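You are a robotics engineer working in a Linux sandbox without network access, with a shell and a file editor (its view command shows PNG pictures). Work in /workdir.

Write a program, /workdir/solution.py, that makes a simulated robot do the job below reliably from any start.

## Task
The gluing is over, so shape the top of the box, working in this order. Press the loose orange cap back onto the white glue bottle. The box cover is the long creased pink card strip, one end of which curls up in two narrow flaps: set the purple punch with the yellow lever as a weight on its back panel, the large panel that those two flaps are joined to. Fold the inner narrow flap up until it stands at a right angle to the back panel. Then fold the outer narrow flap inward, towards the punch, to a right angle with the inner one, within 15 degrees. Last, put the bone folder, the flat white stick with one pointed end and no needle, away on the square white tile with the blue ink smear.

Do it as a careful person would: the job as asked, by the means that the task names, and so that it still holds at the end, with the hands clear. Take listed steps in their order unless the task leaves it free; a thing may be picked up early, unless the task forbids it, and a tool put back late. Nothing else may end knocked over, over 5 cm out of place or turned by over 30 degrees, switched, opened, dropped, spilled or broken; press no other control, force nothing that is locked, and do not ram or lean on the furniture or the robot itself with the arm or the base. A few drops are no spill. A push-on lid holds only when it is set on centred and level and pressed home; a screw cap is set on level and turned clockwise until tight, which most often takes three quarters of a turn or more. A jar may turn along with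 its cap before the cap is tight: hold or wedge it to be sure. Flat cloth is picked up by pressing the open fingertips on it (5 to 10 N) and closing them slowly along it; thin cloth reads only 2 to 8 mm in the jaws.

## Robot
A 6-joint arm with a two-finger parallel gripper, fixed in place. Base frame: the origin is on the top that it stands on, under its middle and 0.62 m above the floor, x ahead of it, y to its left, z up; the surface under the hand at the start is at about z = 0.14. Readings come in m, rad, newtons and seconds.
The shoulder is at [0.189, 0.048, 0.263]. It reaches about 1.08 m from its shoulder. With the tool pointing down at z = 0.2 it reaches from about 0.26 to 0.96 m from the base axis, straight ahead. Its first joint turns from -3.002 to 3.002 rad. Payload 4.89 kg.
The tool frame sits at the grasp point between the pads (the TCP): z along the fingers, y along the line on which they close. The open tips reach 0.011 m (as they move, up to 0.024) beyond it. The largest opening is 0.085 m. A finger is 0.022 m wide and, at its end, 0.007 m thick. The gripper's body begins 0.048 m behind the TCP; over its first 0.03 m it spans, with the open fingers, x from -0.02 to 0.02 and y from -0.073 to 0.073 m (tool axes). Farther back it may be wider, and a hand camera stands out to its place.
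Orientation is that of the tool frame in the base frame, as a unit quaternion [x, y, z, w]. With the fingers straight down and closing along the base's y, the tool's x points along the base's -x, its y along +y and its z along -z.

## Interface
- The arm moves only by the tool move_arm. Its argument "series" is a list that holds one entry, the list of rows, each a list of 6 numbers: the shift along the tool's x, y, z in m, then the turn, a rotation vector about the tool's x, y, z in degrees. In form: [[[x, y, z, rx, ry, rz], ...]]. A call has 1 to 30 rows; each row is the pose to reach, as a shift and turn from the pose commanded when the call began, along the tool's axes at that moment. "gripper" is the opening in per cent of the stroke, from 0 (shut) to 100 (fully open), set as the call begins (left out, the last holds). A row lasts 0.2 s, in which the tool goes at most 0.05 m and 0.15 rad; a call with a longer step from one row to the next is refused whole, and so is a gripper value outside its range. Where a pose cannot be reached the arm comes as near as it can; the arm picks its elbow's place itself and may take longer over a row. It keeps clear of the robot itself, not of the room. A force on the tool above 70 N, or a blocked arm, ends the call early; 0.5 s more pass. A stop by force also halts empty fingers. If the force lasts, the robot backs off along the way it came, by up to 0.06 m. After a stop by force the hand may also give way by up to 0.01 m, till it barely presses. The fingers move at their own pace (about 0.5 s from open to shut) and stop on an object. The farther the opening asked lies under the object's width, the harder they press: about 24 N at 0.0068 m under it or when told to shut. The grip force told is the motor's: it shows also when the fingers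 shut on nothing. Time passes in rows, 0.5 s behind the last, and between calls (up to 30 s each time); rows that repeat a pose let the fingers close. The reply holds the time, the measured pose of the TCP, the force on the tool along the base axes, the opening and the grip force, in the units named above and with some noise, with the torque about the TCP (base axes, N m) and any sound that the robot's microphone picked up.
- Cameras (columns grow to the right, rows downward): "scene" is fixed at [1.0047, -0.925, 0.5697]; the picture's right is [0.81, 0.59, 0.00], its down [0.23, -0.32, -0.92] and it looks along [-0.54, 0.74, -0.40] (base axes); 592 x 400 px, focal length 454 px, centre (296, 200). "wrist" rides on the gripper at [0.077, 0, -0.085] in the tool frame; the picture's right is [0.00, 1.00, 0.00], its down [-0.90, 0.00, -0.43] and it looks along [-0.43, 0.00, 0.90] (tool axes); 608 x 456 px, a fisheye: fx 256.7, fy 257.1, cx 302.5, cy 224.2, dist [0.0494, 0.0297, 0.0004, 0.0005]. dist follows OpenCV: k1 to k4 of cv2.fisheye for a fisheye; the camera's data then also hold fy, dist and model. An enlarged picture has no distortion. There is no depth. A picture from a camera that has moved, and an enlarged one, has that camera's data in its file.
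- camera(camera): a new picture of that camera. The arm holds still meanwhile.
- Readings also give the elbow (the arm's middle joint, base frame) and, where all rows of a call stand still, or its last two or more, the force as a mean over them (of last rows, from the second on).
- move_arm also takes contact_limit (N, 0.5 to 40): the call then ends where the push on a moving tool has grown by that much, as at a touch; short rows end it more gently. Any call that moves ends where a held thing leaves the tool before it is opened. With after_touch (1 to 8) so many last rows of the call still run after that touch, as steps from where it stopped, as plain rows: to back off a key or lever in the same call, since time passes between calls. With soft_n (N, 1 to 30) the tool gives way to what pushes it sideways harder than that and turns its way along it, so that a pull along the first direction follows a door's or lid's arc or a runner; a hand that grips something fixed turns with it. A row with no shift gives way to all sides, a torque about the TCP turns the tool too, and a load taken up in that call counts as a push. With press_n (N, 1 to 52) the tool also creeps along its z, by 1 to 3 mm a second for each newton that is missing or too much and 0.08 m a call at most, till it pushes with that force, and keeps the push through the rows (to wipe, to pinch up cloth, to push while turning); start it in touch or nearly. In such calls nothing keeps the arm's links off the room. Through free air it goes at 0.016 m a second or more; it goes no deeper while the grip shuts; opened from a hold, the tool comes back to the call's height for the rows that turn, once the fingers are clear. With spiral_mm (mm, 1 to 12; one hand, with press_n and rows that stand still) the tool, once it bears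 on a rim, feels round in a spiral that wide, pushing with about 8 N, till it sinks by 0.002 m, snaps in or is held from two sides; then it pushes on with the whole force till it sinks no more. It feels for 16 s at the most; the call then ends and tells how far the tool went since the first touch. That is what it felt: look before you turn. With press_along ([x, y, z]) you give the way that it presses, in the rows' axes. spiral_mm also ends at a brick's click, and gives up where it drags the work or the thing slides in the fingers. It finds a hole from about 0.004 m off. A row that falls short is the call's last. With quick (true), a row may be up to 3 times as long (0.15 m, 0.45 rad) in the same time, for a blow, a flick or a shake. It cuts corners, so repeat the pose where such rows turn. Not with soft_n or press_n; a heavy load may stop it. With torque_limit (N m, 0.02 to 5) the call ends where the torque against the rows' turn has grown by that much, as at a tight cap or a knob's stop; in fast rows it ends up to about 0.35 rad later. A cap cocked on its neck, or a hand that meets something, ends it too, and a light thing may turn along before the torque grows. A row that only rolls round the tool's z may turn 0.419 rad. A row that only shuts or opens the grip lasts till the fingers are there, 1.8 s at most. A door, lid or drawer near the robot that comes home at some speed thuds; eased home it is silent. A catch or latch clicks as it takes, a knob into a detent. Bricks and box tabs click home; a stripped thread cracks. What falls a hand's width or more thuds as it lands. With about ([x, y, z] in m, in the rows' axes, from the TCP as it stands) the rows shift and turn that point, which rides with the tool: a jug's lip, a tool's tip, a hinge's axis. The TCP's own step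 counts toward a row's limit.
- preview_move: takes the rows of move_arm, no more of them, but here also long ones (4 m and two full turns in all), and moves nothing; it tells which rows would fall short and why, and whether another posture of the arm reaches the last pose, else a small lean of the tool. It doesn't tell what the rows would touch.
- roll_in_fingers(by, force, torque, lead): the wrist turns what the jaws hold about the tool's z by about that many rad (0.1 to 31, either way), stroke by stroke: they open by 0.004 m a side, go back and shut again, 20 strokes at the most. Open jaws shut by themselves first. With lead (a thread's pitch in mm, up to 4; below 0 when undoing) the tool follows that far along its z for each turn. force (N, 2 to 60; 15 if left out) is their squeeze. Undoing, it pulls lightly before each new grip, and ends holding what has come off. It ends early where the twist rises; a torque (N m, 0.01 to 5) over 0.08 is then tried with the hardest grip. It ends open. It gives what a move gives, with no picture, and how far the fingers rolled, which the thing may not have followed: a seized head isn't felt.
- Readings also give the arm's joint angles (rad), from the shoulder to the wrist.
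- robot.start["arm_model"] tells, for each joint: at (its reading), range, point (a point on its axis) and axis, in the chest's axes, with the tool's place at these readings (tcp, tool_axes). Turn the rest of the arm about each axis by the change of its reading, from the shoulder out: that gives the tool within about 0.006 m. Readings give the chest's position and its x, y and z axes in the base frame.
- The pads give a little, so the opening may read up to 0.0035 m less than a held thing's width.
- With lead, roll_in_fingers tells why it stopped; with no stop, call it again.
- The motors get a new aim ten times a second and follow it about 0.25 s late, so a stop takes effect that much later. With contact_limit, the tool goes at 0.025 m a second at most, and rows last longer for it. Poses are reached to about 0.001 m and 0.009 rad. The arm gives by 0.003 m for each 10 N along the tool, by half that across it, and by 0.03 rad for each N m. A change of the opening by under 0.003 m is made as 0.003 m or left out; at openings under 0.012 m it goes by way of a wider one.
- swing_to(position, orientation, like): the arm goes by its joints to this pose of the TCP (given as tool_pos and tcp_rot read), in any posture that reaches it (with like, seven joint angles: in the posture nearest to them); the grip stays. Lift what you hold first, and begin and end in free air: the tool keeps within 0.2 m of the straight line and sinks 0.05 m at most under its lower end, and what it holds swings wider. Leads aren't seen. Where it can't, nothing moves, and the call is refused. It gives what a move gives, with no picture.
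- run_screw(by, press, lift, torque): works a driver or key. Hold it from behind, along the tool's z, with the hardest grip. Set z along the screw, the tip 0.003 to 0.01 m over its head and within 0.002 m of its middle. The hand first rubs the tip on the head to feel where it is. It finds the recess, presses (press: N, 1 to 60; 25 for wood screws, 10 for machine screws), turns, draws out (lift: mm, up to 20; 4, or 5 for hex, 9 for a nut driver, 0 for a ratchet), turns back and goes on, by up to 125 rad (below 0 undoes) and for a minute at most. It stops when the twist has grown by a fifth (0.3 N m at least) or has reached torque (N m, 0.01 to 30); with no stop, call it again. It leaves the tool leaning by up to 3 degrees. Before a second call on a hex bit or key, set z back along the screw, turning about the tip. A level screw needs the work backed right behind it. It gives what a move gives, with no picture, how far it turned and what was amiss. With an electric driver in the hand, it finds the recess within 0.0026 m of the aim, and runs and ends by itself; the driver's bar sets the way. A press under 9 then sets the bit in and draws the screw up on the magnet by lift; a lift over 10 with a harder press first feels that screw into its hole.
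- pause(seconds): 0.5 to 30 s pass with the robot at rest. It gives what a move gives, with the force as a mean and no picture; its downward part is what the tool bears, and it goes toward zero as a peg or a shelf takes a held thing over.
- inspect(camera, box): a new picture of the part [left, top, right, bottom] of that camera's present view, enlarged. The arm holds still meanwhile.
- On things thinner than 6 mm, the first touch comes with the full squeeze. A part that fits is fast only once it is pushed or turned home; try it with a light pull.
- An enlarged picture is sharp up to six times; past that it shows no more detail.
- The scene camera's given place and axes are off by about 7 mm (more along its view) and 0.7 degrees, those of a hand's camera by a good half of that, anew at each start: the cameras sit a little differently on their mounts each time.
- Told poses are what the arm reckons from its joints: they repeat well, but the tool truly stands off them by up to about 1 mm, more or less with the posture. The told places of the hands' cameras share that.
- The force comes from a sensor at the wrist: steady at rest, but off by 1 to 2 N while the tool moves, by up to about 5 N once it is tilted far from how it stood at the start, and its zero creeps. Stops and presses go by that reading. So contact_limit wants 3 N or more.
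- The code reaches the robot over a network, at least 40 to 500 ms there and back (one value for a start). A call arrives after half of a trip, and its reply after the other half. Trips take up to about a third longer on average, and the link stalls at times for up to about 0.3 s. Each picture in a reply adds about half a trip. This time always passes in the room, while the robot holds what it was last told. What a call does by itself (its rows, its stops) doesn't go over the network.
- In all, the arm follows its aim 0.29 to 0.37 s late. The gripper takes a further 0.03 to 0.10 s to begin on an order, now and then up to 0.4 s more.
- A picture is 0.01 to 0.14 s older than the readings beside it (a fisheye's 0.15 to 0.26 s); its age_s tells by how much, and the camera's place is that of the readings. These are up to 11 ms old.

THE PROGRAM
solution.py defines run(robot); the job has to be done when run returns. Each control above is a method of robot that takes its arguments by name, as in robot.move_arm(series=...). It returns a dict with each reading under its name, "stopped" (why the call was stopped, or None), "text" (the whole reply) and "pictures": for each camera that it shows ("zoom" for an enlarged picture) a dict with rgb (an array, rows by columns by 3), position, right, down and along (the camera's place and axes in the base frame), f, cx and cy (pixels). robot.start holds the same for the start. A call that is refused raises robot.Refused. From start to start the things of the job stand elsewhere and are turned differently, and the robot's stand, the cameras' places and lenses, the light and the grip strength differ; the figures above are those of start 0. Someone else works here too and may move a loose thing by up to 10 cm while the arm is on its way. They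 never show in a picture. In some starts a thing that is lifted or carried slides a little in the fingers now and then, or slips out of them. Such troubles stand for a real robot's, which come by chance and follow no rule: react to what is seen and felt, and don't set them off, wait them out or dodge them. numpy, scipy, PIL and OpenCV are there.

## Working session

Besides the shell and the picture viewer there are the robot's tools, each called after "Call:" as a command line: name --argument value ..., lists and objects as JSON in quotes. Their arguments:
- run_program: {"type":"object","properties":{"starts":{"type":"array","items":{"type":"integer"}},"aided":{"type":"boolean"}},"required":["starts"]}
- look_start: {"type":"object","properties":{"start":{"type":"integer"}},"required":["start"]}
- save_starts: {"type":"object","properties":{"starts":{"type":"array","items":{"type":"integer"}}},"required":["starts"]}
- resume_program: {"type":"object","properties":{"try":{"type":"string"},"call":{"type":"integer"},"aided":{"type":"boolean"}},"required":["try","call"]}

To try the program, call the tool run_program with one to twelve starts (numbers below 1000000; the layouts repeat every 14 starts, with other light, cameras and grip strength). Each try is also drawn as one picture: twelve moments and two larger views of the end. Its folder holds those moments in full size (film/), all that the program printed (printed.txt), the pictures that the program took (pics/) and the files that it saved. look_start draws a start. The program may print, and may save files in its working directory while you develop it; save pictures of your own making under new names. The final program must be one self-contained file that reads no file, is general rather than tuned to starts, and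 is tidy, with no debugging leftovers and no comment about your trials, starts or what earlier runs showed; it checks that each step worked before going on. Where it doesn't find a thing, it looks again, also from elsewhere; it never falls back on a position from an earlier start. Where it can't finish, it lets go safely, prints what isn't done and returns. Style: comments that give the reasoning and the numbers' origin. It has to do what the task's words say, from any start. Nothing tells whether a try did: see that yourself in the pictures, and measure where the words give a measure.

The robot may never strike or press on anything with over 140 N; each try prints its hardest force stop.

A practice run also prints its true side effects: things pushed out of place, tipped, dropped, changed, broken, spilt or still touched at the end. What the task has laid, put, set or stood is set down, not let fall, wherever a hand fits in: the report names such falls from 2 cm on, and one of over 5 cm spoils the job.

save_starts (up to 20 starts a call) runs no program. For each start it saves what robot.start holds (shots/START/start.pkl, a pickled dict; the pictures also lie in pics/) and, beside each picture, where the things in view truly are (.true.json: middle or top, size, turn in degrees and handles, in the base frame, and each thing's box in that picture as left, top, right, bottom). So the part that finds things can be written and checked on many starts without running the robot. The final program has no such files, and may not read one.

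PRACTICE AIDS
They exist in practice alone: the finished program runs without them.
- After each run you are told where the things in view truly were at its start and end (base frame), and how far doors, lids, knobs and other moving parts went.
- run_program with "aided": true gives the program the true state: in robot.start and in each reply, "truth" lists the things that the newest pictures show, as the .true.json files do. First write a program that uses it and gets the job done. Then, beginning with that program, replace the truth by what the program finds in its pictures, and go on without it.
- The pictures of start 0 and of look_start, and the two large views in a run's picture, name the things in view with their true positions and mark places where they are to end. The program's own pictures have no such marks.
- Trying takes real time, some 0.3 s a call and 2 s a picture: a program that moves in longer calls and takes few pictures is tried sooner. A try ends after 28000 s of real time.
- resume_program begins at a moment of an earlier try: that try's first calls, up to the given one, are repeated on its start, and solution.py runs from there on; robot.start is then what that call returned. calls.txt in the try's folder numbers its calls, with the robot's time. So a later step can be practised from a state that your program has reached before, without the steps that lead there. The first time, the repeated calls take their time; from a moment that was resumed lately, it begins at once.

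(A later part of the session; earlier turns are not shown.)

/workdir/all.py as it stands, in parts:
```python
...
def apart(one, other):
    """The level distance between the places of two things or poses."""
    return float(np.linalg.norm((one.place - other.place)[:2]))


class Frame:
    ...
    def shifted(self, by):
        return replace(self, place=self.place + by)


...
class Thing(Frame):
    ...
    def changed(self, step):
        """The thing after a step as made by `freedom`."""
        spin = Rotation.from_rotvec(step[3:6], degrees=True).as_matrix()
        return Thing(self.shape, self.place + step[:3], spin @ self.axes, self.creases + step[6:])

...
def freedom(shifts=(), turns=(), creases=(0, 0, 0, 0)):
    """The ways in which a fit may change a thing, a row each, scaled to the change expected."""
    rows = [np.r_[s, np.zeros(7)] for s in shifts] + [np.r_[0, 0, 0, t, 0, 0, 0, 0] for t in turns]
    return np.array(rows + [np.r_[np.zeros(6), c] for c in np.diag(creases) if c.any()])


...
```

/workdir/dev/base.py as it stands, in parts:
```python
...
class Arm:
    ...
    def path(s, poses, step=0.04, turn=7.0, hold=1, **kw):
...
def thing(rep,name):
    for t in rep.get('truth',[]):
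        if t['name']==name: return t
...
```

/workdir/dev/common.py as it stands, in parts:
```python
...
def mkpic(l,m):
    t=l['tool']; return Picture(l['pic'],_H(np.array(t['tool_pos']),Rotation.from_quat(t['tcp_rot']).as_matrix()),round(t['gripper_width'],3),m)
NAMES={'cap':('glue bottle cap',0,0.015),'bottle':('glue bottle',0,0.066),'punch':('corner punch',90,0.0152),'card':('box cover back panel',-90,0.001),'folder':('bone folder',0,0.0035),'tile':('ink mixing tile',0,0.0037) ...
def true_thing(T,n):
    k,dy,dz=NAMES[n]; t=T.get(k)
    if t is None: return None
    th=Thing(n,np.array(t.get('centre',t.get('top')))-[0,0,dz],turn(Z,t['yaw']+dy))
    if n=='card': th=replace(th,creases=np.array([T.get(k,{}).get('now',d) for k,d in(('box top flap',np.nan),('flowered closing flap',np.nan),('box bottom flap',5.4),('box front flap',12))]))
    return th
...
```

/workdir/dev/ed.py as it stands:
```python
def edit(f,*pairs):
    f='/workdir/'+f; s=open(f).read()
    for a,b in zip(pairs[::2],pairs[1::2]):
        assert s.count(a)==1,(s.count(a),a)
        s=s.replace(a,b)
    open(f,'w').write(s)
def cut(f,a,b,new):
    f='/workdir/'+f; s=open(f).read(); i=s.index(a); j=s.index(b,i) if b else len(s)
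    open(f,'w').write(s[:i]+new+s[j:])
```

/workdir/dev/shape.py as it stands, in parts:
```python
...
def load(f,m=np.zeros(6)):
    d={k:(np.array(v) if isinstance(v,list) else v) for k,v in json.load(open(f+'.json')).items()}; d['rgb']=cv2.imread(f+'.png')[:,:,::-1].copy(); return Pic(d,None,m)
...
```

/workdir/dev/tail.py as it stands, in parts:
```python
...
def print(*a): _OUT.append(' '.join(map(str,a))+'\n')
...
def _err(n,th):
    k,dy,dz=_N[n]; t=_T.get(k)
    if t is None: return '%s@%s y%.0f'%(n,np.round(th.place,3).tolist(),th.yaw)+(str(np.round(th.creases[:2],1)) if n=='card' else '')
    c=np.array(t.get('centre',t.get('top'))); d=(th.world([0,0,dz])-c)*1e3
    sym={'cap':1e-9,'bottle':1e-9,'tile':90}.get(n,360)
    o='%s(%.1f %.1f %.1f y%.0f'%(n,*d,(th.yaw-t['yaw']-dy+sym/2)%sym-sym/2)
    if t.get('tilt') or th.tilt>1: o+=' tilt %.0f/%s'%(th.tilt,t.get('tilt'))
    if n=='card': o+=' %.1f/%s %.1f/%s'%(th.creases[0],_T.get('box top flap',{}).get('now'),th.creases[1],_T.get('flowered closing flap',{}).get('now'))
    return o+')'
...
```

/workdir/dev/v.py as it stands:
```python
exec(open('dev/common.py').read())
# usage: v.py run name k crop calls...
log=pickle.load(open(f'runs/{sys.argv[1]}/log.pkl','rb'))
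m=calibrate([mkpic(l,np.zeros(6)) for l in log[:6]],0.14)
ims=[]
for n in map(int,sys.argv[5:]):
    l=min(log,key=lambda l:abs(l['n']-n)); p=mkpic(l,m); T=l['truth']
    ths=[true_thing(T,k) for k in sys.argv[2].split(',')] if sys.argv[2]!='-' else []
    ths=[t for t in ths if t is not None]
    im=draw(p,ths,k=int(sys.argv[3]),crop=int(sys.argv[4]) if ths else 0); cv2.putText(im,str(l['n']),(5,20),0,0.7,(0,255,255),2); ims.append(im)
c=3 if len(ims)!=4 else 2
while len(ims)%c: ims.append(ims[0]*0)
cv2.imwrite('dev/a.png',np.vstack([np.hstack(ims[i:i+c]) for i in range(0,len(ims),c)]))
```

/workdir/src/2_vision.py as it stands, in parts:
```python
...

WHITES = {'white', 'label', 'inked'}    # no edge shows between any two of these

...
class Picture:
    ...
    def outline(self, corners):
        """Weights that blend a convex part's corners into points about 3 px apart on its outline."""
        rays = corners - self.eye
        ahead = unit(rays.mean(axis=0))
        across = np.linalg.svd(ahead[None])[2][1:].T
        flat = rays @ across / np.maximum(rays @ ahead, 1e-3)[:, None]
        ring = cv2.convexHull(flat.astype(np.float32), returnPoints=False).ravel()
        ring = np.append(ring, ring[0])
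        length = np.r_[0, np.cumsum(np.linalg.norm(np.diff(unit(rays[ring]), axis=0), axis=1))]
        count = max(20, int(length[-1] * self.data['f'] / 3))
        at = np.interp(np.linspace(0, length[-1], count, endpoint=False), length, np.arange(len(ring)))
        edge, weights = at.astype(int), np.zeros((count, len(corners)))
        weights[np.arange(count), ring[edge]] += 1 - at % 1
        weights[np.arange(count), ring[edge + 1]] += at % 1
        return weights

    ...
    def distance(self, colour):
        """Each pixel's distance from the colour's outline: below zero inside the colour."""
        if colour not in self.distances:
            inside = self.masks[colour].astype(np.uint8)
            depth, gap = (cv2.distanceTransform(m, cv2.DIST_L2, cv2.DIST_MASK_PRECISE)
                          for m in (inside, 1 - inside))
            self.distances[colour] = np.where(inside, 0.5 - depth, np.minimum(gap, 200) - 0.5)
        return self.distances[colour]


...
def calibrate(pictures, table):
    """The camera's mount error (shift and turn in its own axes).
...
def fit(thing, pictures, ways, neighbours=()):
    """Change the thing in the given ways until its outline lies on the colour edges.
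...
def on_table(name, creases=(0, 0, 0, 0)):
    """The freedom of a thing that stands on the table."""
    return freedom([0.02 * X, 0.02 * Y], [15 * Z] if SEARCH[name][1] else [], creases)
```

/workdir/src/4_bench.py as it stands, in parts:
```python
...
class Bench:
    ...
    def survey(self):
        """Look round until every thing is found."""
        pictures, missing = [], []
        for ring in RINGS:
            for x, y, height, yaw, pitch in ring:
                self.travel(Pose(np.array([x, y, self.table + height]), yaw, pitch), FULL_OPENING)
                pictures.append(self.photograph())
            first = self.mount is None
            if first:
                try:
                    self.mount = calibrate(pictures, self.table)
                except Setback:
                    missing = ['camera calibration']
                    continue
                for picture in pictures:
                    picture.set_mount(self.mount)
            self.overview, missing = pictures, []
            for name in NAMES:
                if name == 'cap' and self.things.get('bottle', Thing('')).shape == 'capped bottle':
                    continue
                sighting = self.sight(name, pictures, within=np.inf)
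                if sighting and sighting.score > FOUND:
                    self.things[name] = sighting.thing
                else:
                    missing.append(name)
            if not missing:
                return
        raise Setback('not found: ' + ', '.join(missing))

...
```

```bash
cd /workdir; python3 dev/v.py 009_start9 cap,bottle 3 300 2 4 6 16 32; cp dev/a.png dev/b.png; python3 - <<'E'
import pickle,cv2,numpy as np
log=pickle.load(open('/workdir/runs/009_start10/log.pkl','rb'))
for l in log:
    if 44<l['n']<112: t=l['truth']; print(l['n'],l['tool']['tool_pos'],l['tool']['gripper_width'],t['corner punch']['centre'],t['corner punch']['tilt'],t['corner punch']['yaw'],t['box cover back panel']['top']) if l['n'] in(49,51,52,57,59,75,77,78,83,85) else 0
ims=[l['pic']['rgb'][:,:,::-1] for l in log if l['n'] in (77,85)]
b=cv2.imread('/workdir/dev/b.png'); b=cv2.resize(b,(684,456))
cv2.imwrite('/workdir/dev/a.png',np.hstack([b]+ims))
E
sed -n 76,82p runs/009_start10/calls.txt
```

```text
49 [0.6629, -0.2508, 0.1649] 0.0652 [0.663, -0.249, 0.155] 0 -180.0 [0.65, -0.47, 0.141]
51 [0.6619, -0.2508, 0.1828] 0.0652 [0.662, -0.249, 0.173] 0 -180.0 [0.65, -0.47, 0.141]
52 [0.6619, -0.2508, 0.1828] 0.0652 [0.662, -0.249, 0.173] 0 -180.0 [0.65, -0.47, 0.141]
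57 [0.6008, -0.2002, 0.4001] 0.0853 [0.664, -0.285, 0.155] 0 -152.0 [0.65, -0.47, 0.141]
59 [0.7405, -0.4193, 0.3587] 0.0853 [0.664, -0.285, 0.155] 0 -152.0 [0.65, -0.47, 0.141]
75 [0.6637, -0.2867, 0.1648] 0.0652 [0.663, -0.286, 0.155] 0 -151.0 [0.65, -0.47, 0.141]
77 [0.6636, -0.2866, 0.1837] 0.0652 [0.663, -0.285, 0.174] 0 -151.0 [0.65, -0.47, 0.141]
78 [0.6636, -0.2866, 0.1837] 0.0652 [0.663, -0.285, 0.174] 0 -151.0 [0.65, -0.47, 0.141]
83 [0.6001, -0.2, 0.4009] 0.0848 [0.655, -0.462, 0.155] 0 -90.0 [0.653, -0.54, 0.141]
85 [0.7389, -0.4207, 0.3594] 0.0848 [0.655, -0.462, 0.155] 0 -90.0 [0.653, -0.54, 0.141]
76 142.5 s move_arm
77 142.6 s camera
78 142.8 s camera
79 146.9 s move_arm
80 148.3 s move_arm
81 149.9 s move_arm
82 152.6 s move_arm
```

View /workdir/dev/a.png

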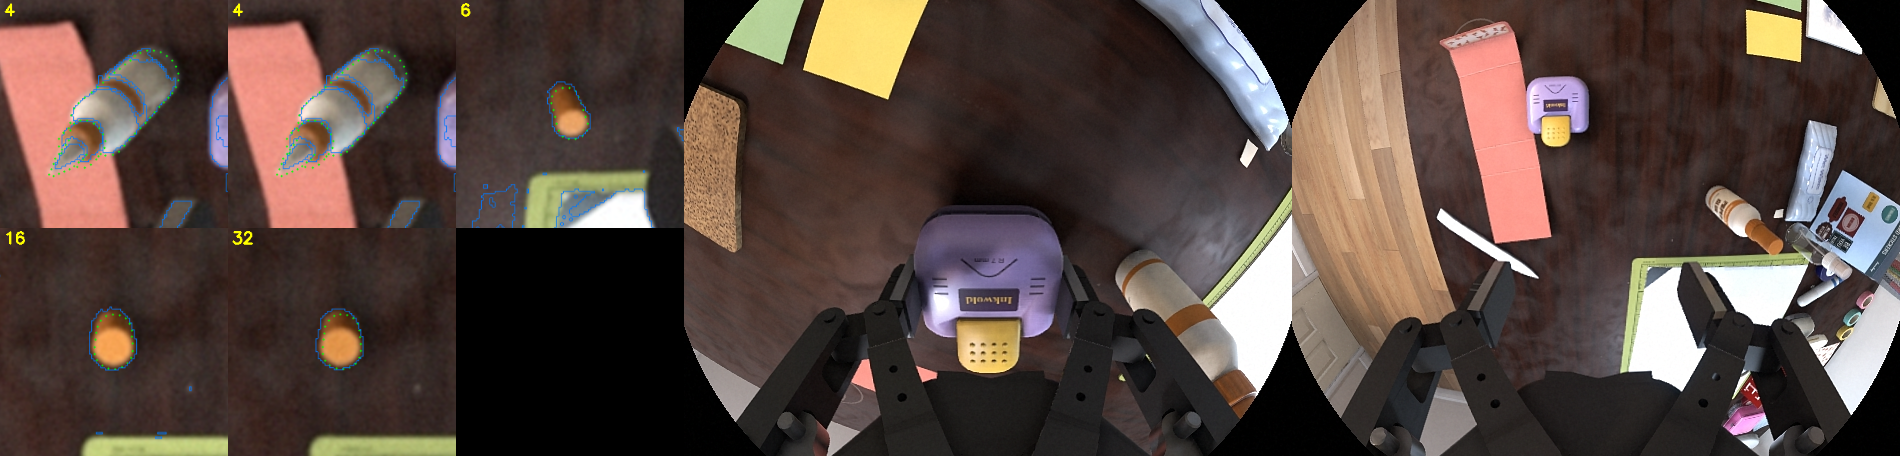

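```bash
cd /workdir; cat > dev/h.py <<'E'
exec(open('dev/common.py').read())
import os, collections
def load(run):
    log=pickle.load(open(f'runs/{run}/log.pkl','rb'))
    if 'tag' in log[0]:
        T={}
        for l in log: T.update(l['truth'])
        log=[dict(l,n=i,truth=T) for i,l in enumerate(log) if l['tag']=='survey' or l['tag'].startswith('near')]
    f=f'runs/{run}/mount.npy'
    if not os.path.exists(f): np.save(f,calibrate([mkpic(l,np.zeros(6)) for l in log[:6]],0.14))
    return log,np.load(f)
def truths(T):
    th={n:true_thing(T,n) for n in NAMES}; th={n:t for n,t in th.items() if t is not None}
    if 'cap' in th and th['cap'].place[2]>0.24 and 'bottle' in th and apart(th['cap'],th['bottle'])<0.004 and th['cap'].place[2]<0.25:
        del th['cap']; th['bottle']=replace(th['bottle'],shape='capped bottle')
    if 'card' in th and np.isnan(th['card'].creases).any(): del th['card']
    return th
E
cat > dev/t5.py <<'E'
exec(open('dev/h.py').read())
R=collections.defaultdict(list); rng=np.random.default_rng(0); t0=time.time()
runs=sorted(os.path.basename(os.path.dirname(f)) for p in sys.argv[1:] for f in glob.glob(f'runs/{p}/log.pkl'))
for run in runs:
    log,m=load(run)
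    for l in log[:22]:
        p=mkpic(l,m); th=truths(l['truth'])
        if any(t.place[2]>0.15 for t in th.values()): continue
        for n,t in th.items():
            if np.linalg.norm(t.place-p.eye)>0.36: continue
            r=fit(t.shifted(np.r_[rng.normal(0,0.002,2),0]),[p],on_table(n),[o for k,o in th.items() if k!=n])
            if r.in_view>0.6: R[n].append((r.score,apart(r.thing,t)*1e3,run,l['n']))
for n,v in R.items():
    s=np.array([x[:2] for x in v]); print('%-7s'%n,len(v),'score',np.round(np.percentile(s[:,0],[0,2,10,50]),2),'err',np.round(np.percentile(s[:,1],[50,90,100]),1),[(x[2][2:],x[3]) for x in sorted(v)[:3]])
print('%.0fs'%(time.time()-t0))
E
python3 dev/t5.py '006*' '009*'
```

```text
cap     57 score [0.41 0.42 0.51 0.64] err [1.3 2.3 4.2] [('6_start5', 11), ('9_start9', 16), ('9_start9', 32)]
bottle  105 score [0.52 0.53 0.68 0.84] err [0.9 1.8 2.4] [('9_start9', 28), ('6_start7', 5), ('6_start6', 4)]
punch   151 score [0.39 0.49 0.68 0.87] err [1.1 1.9 5.8] [('9_start4', 51), ('9_start3', 52), ('9_start2', 46)]
card    116 score [0.45 0.54 0.6  0.87] err [1.4 2.9 4.3] [('6_start2', 6), ('9_start2', 14), ('6_start2', 3)]
folder  33 score [0.81 0.84 0.88 0.96] err [1.2 2.6 3.8] [('9_start10', 18), ('9_start10', 37), ('9_start4', 39)]
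tile    21 score [0.98 0.98 0.98 0.99] err [1.5 1.8 1.8] [('9_start4', 47), ('6_start0', 4), ('6_start5', 4)]
116s
```

```bash
cd /workdir; python3 - <<'E'
exec(open('/workdir/dev/ed.py').read())
edit('src/2_vision.py',"count = max(20,","count = max(36,",
"            inside = self.masks[colour].astype(np.uint8)\n","            inside = true_to_edges(self.masks[colour], self.rgb).astype(np.uint8)\n",
"WHITES = {",'''def true_to_edges(mask, rgb):
    """The mask with its outline moved to where the colour is halfway between that inside and that
    outside.  A fixed limit alone lets blur fatten bright faces and thin shaded ones."""
    image, disc = rgb.astype(np.float32), cv2.getStructuringElement(cv2.MORPH_ELLIPSE, (5, 5))
    core, grown = (change(mask.astype(np.float32), disc) for change in (cv2.erode, cv2.dilate))
    weights = [cv2.GaussianBlur(zone, (0, 0), 1.5) for zone in (core, 1 - grown)]
    inner, outer = (cv2.GaussianBlur(image * zone[..., None], (0, 0), 1.5) / (weight[..., None] + 1e-9)
                    for zone, weight in zip((core, 1 - grown), weights))
    nearer = np.sum((image - (inner + outer) / 2) * (inner - outer), axis=-1) > 0
    return np.where((grown > core) & (np.minimum(*weights) > 1e-3), nearer, mask)


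WHITES = {''')
E
python3 dev/t5.py '006*' '009*' &
cat > dev/t6.py <<'E'
exec(open('dev/h.py').read())
# flap measurement views: closed fingers, pitched
runs=sorted(os.path.basename(os.path.dirname(f)) for p in sys.argv[1:] for f in glob.glob(f'runs/{p}/log.pkl')); E=[]; rng=np.random.default_rng(0)
for run in runs:
    log,m=load(run); V=[l for l in log if l['tool']['gripper_width']<0.004 and abs(Rotation.from_quat(l['tool']['tcp_rot']).as_matrix()[2,0])>0.22]; out=[]
    for a,b in zip(V[::2],V[1::2]):
        th=truths(b['truth']); pics=[mkpic(l,m) for l in(a,b)]; c=th.pop('card'); s=c.changed(np.r_[rng.normal(0,0.002,2),0,0,0,0,rng.normal(0,4,2),0,0])
        r=fit(s,pics,freedom([0.005*X,0.005*Y],[3*Z],(15,15,1,1)),th.values()); e=np.r_[(r.thing.place-c.place)[0]*1e3,(r.thing.creases-c.creases)[:2]]
        E.append(np.r_[c.creases[:2],e,r.score]); out.append('%.1f %.1f %.1f'%tuple(e))
    if out and os.environ.get('V'): print(run,' | '.join(out))
E=np.array(E)
for t,k in(('flat',E[:,0]<50),('up',(E[:,0]>50)&(E[:,1]<70)),('done',E[:,1]>70)): print(t,k.sum(),'x,a,b,score mean',E[k,2:].mean(0).round(2),'sd',E[k,2:].std(0).round(2),'max',np.abs(E[k,2:5]).max(0).round(1),'min score',E[k,5].min().round(2))
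E
V=1 python3 dev/t6.py '008*' '009*'; wait
```

```text
008_start0 0.3 -2.0 3.5 | -0.4 0.0 2.5 | -0.4 1.1 3.6
009_start1 -0.2 0.8 -1.7 | 1.6 -1.9 -1.9 | -0.5 0.3 0.3 | -0.5 0.2 0.8 | -1.1 -0.0 1.8 | -1.2 0.7 1.8
009_start10 -0.4 -1.1 1.5 | -1.1 -0.3 5.6 | -1.3 -0.0 6.4 | -1.1 1.4 2.9
009_start2 1.6 -2.3 2.0 | 0.5 -1.6 4.6 | -0.2 0.3 2.6
009_start3 0.1 -0.0 -0.7 | 1.0 -1.8 0.1 | -0.4 -0.2 1.2 | -0.3 1.0 3.1
009_start4 2.1 -3.3 1.7 | 1.8 -2.5 1.2 | 0.1 -0.5 5.2 | 0.3 0.9 4.7
flat 9 x,a,b,score mean [ 0.87 -1.57  0.64  0.87] sd [0.89 1.18 1.71 0.09] max [2.1 3.3 3.5] min score 0.73
up 10 x,a,b,score mean [-0.49 -0.17  3.1   0.83] sd [0.54 0.54 2.07 0.06] max [1.3 1.6 6.4] min score 0.73
done 5 x,a,b,score mean [-0.55  1.    3.22  0.79] sd [0.53 0.22 0.95 0.06] max [1.2 1.4 4.7] min score 0.73
cap     57 score [0.54 0.83 0.95 0.97] err [1.1 1.9 2.5] [('6_start5', 11), ('6_start11', 7), ('6_start4', 7)]
bottle  105 score [0.51 0.55 0.69 0.86] err [1.  1.9 2.7] [('6_start6', 4), ('9_start9', 28), ('6_start7', 5)]
punch   151 score [0.4  0.51 0.7  0.88] err [1.  2.1 5.4] [('9_start4', 51), ('9_start3', 52), ('9_start2', 50)]
card    116 score [0.7  0.78 0.84 0.98] err [1.1 2.3 3.7] [('6_start6', 11), ('6_start2', 6), ('6_start4', 11)]
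folder  33 score [0.71 0.81 0.88 0.95] err [1.4 2.7 4.3] [('9_start10', 18), ('9_start10', 37), ('9_start4', 39)]
tile    21 score [0.95 0.95 0.95 0.99] err [1.5 1.8 2.3] [('6_start6', 4), ('9_start4', 47), ('6_start4', 11)]
75s
```

```bash
cd /workdir; for p in "INNER_FLAP=0.0342" "OUTER_FLAP=0.0243" "OUTER_FLAP=0.0257" "INNER_FLAP=0.0342;OUTER_FLAP=0.0243"; do sed "1a $p" dev/t6.py > /tmp/t6_$RANDOM.py; f=$(ls -t /tmp/t6_*.py | head -1); echo $p; python3 $f '008*' '009*'; done
```

```text
INNER_FLAP=0.0342
flat 9 x,a,b,score mean [ 0.42 -1.91  0.69  0.87] sd [0.89 1.21 1.81 0.1 ] max [1.7 3.9 3.4] min score 0.72
up 10 x,a,b,score mean [-0.45  0.34 -0.85  0.83] sd [0.54 0.51 2.1  0.05] max [1.3 1.1 3.7] min score 0.74
done 5 x,a,b,score mean [-0.5   0.48  0.83  0.79] sd [0.53 0.28 0.75 0.05] max [1.1 1.  2.1] min score 0.73
OUTER_FLAP=0.0243
flat 9 x,a,b,score mean [ 0.81 -1.4   0.44  0.88] sd [0.92 1.28 1.68 0.1 ] max [2.1 3.3 2.9] min score 0.74
up 10 x,a,b,score mean [-0.5   0.99  0.36  0.83] sd [0.53 0.41 1.99 0.06] max [1.4 1.4 3.4] min score 0.74
done 5 x,a,b,score mean [-0.55  1.68  1.55  0.8 ] sd [0.53 0.25 0.9  0.05] max [1.2 2.1 2.9] min score 0.74
OUTER_FLAP=0.0257
flat 9 x,a,b,score mean [ 0.88 -1.6   0.54  0.87] sd [0.87 1.14 1.57 0.1 ] max [2.2 3.6 2.2] min score 0.72
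up 10 x,a,b,score mean [-0.5  -1.28  5.59  0.82] sd [0.53 0.59 2.09 0.06] max [1.4 2.7 8.5] min score 0.72
done 5 x,a,b,score mean [-0.55  0.22  4.68  0.79] sd [0.53 0.35 1.08 0.06] max [1.2 0.7 6.6] min score 0.73
INNER_FLAP=0.0342;OUTER_FLAP=0.0243
flat 9 x,a,b,score mean [ 0.45 -2.03  0.83  0.88] sd [0.92 1.34 1.9  0.1 ] max [1.9 4.5 3.3] min score 0.73
up 10 x,a,b,score mean [-0.45  1.58 -3.69  0.83] sd [0.53 0.48 2.1  0.05] max [1.3 2.1 6.4] min score 0.74
done 5 x,a,b,score mean [-0.5   1.11 -0.97  0.79] sd [0.54 0.41 1.06 0.05] max [1.1 1.8 2.7] min score 0.73
```

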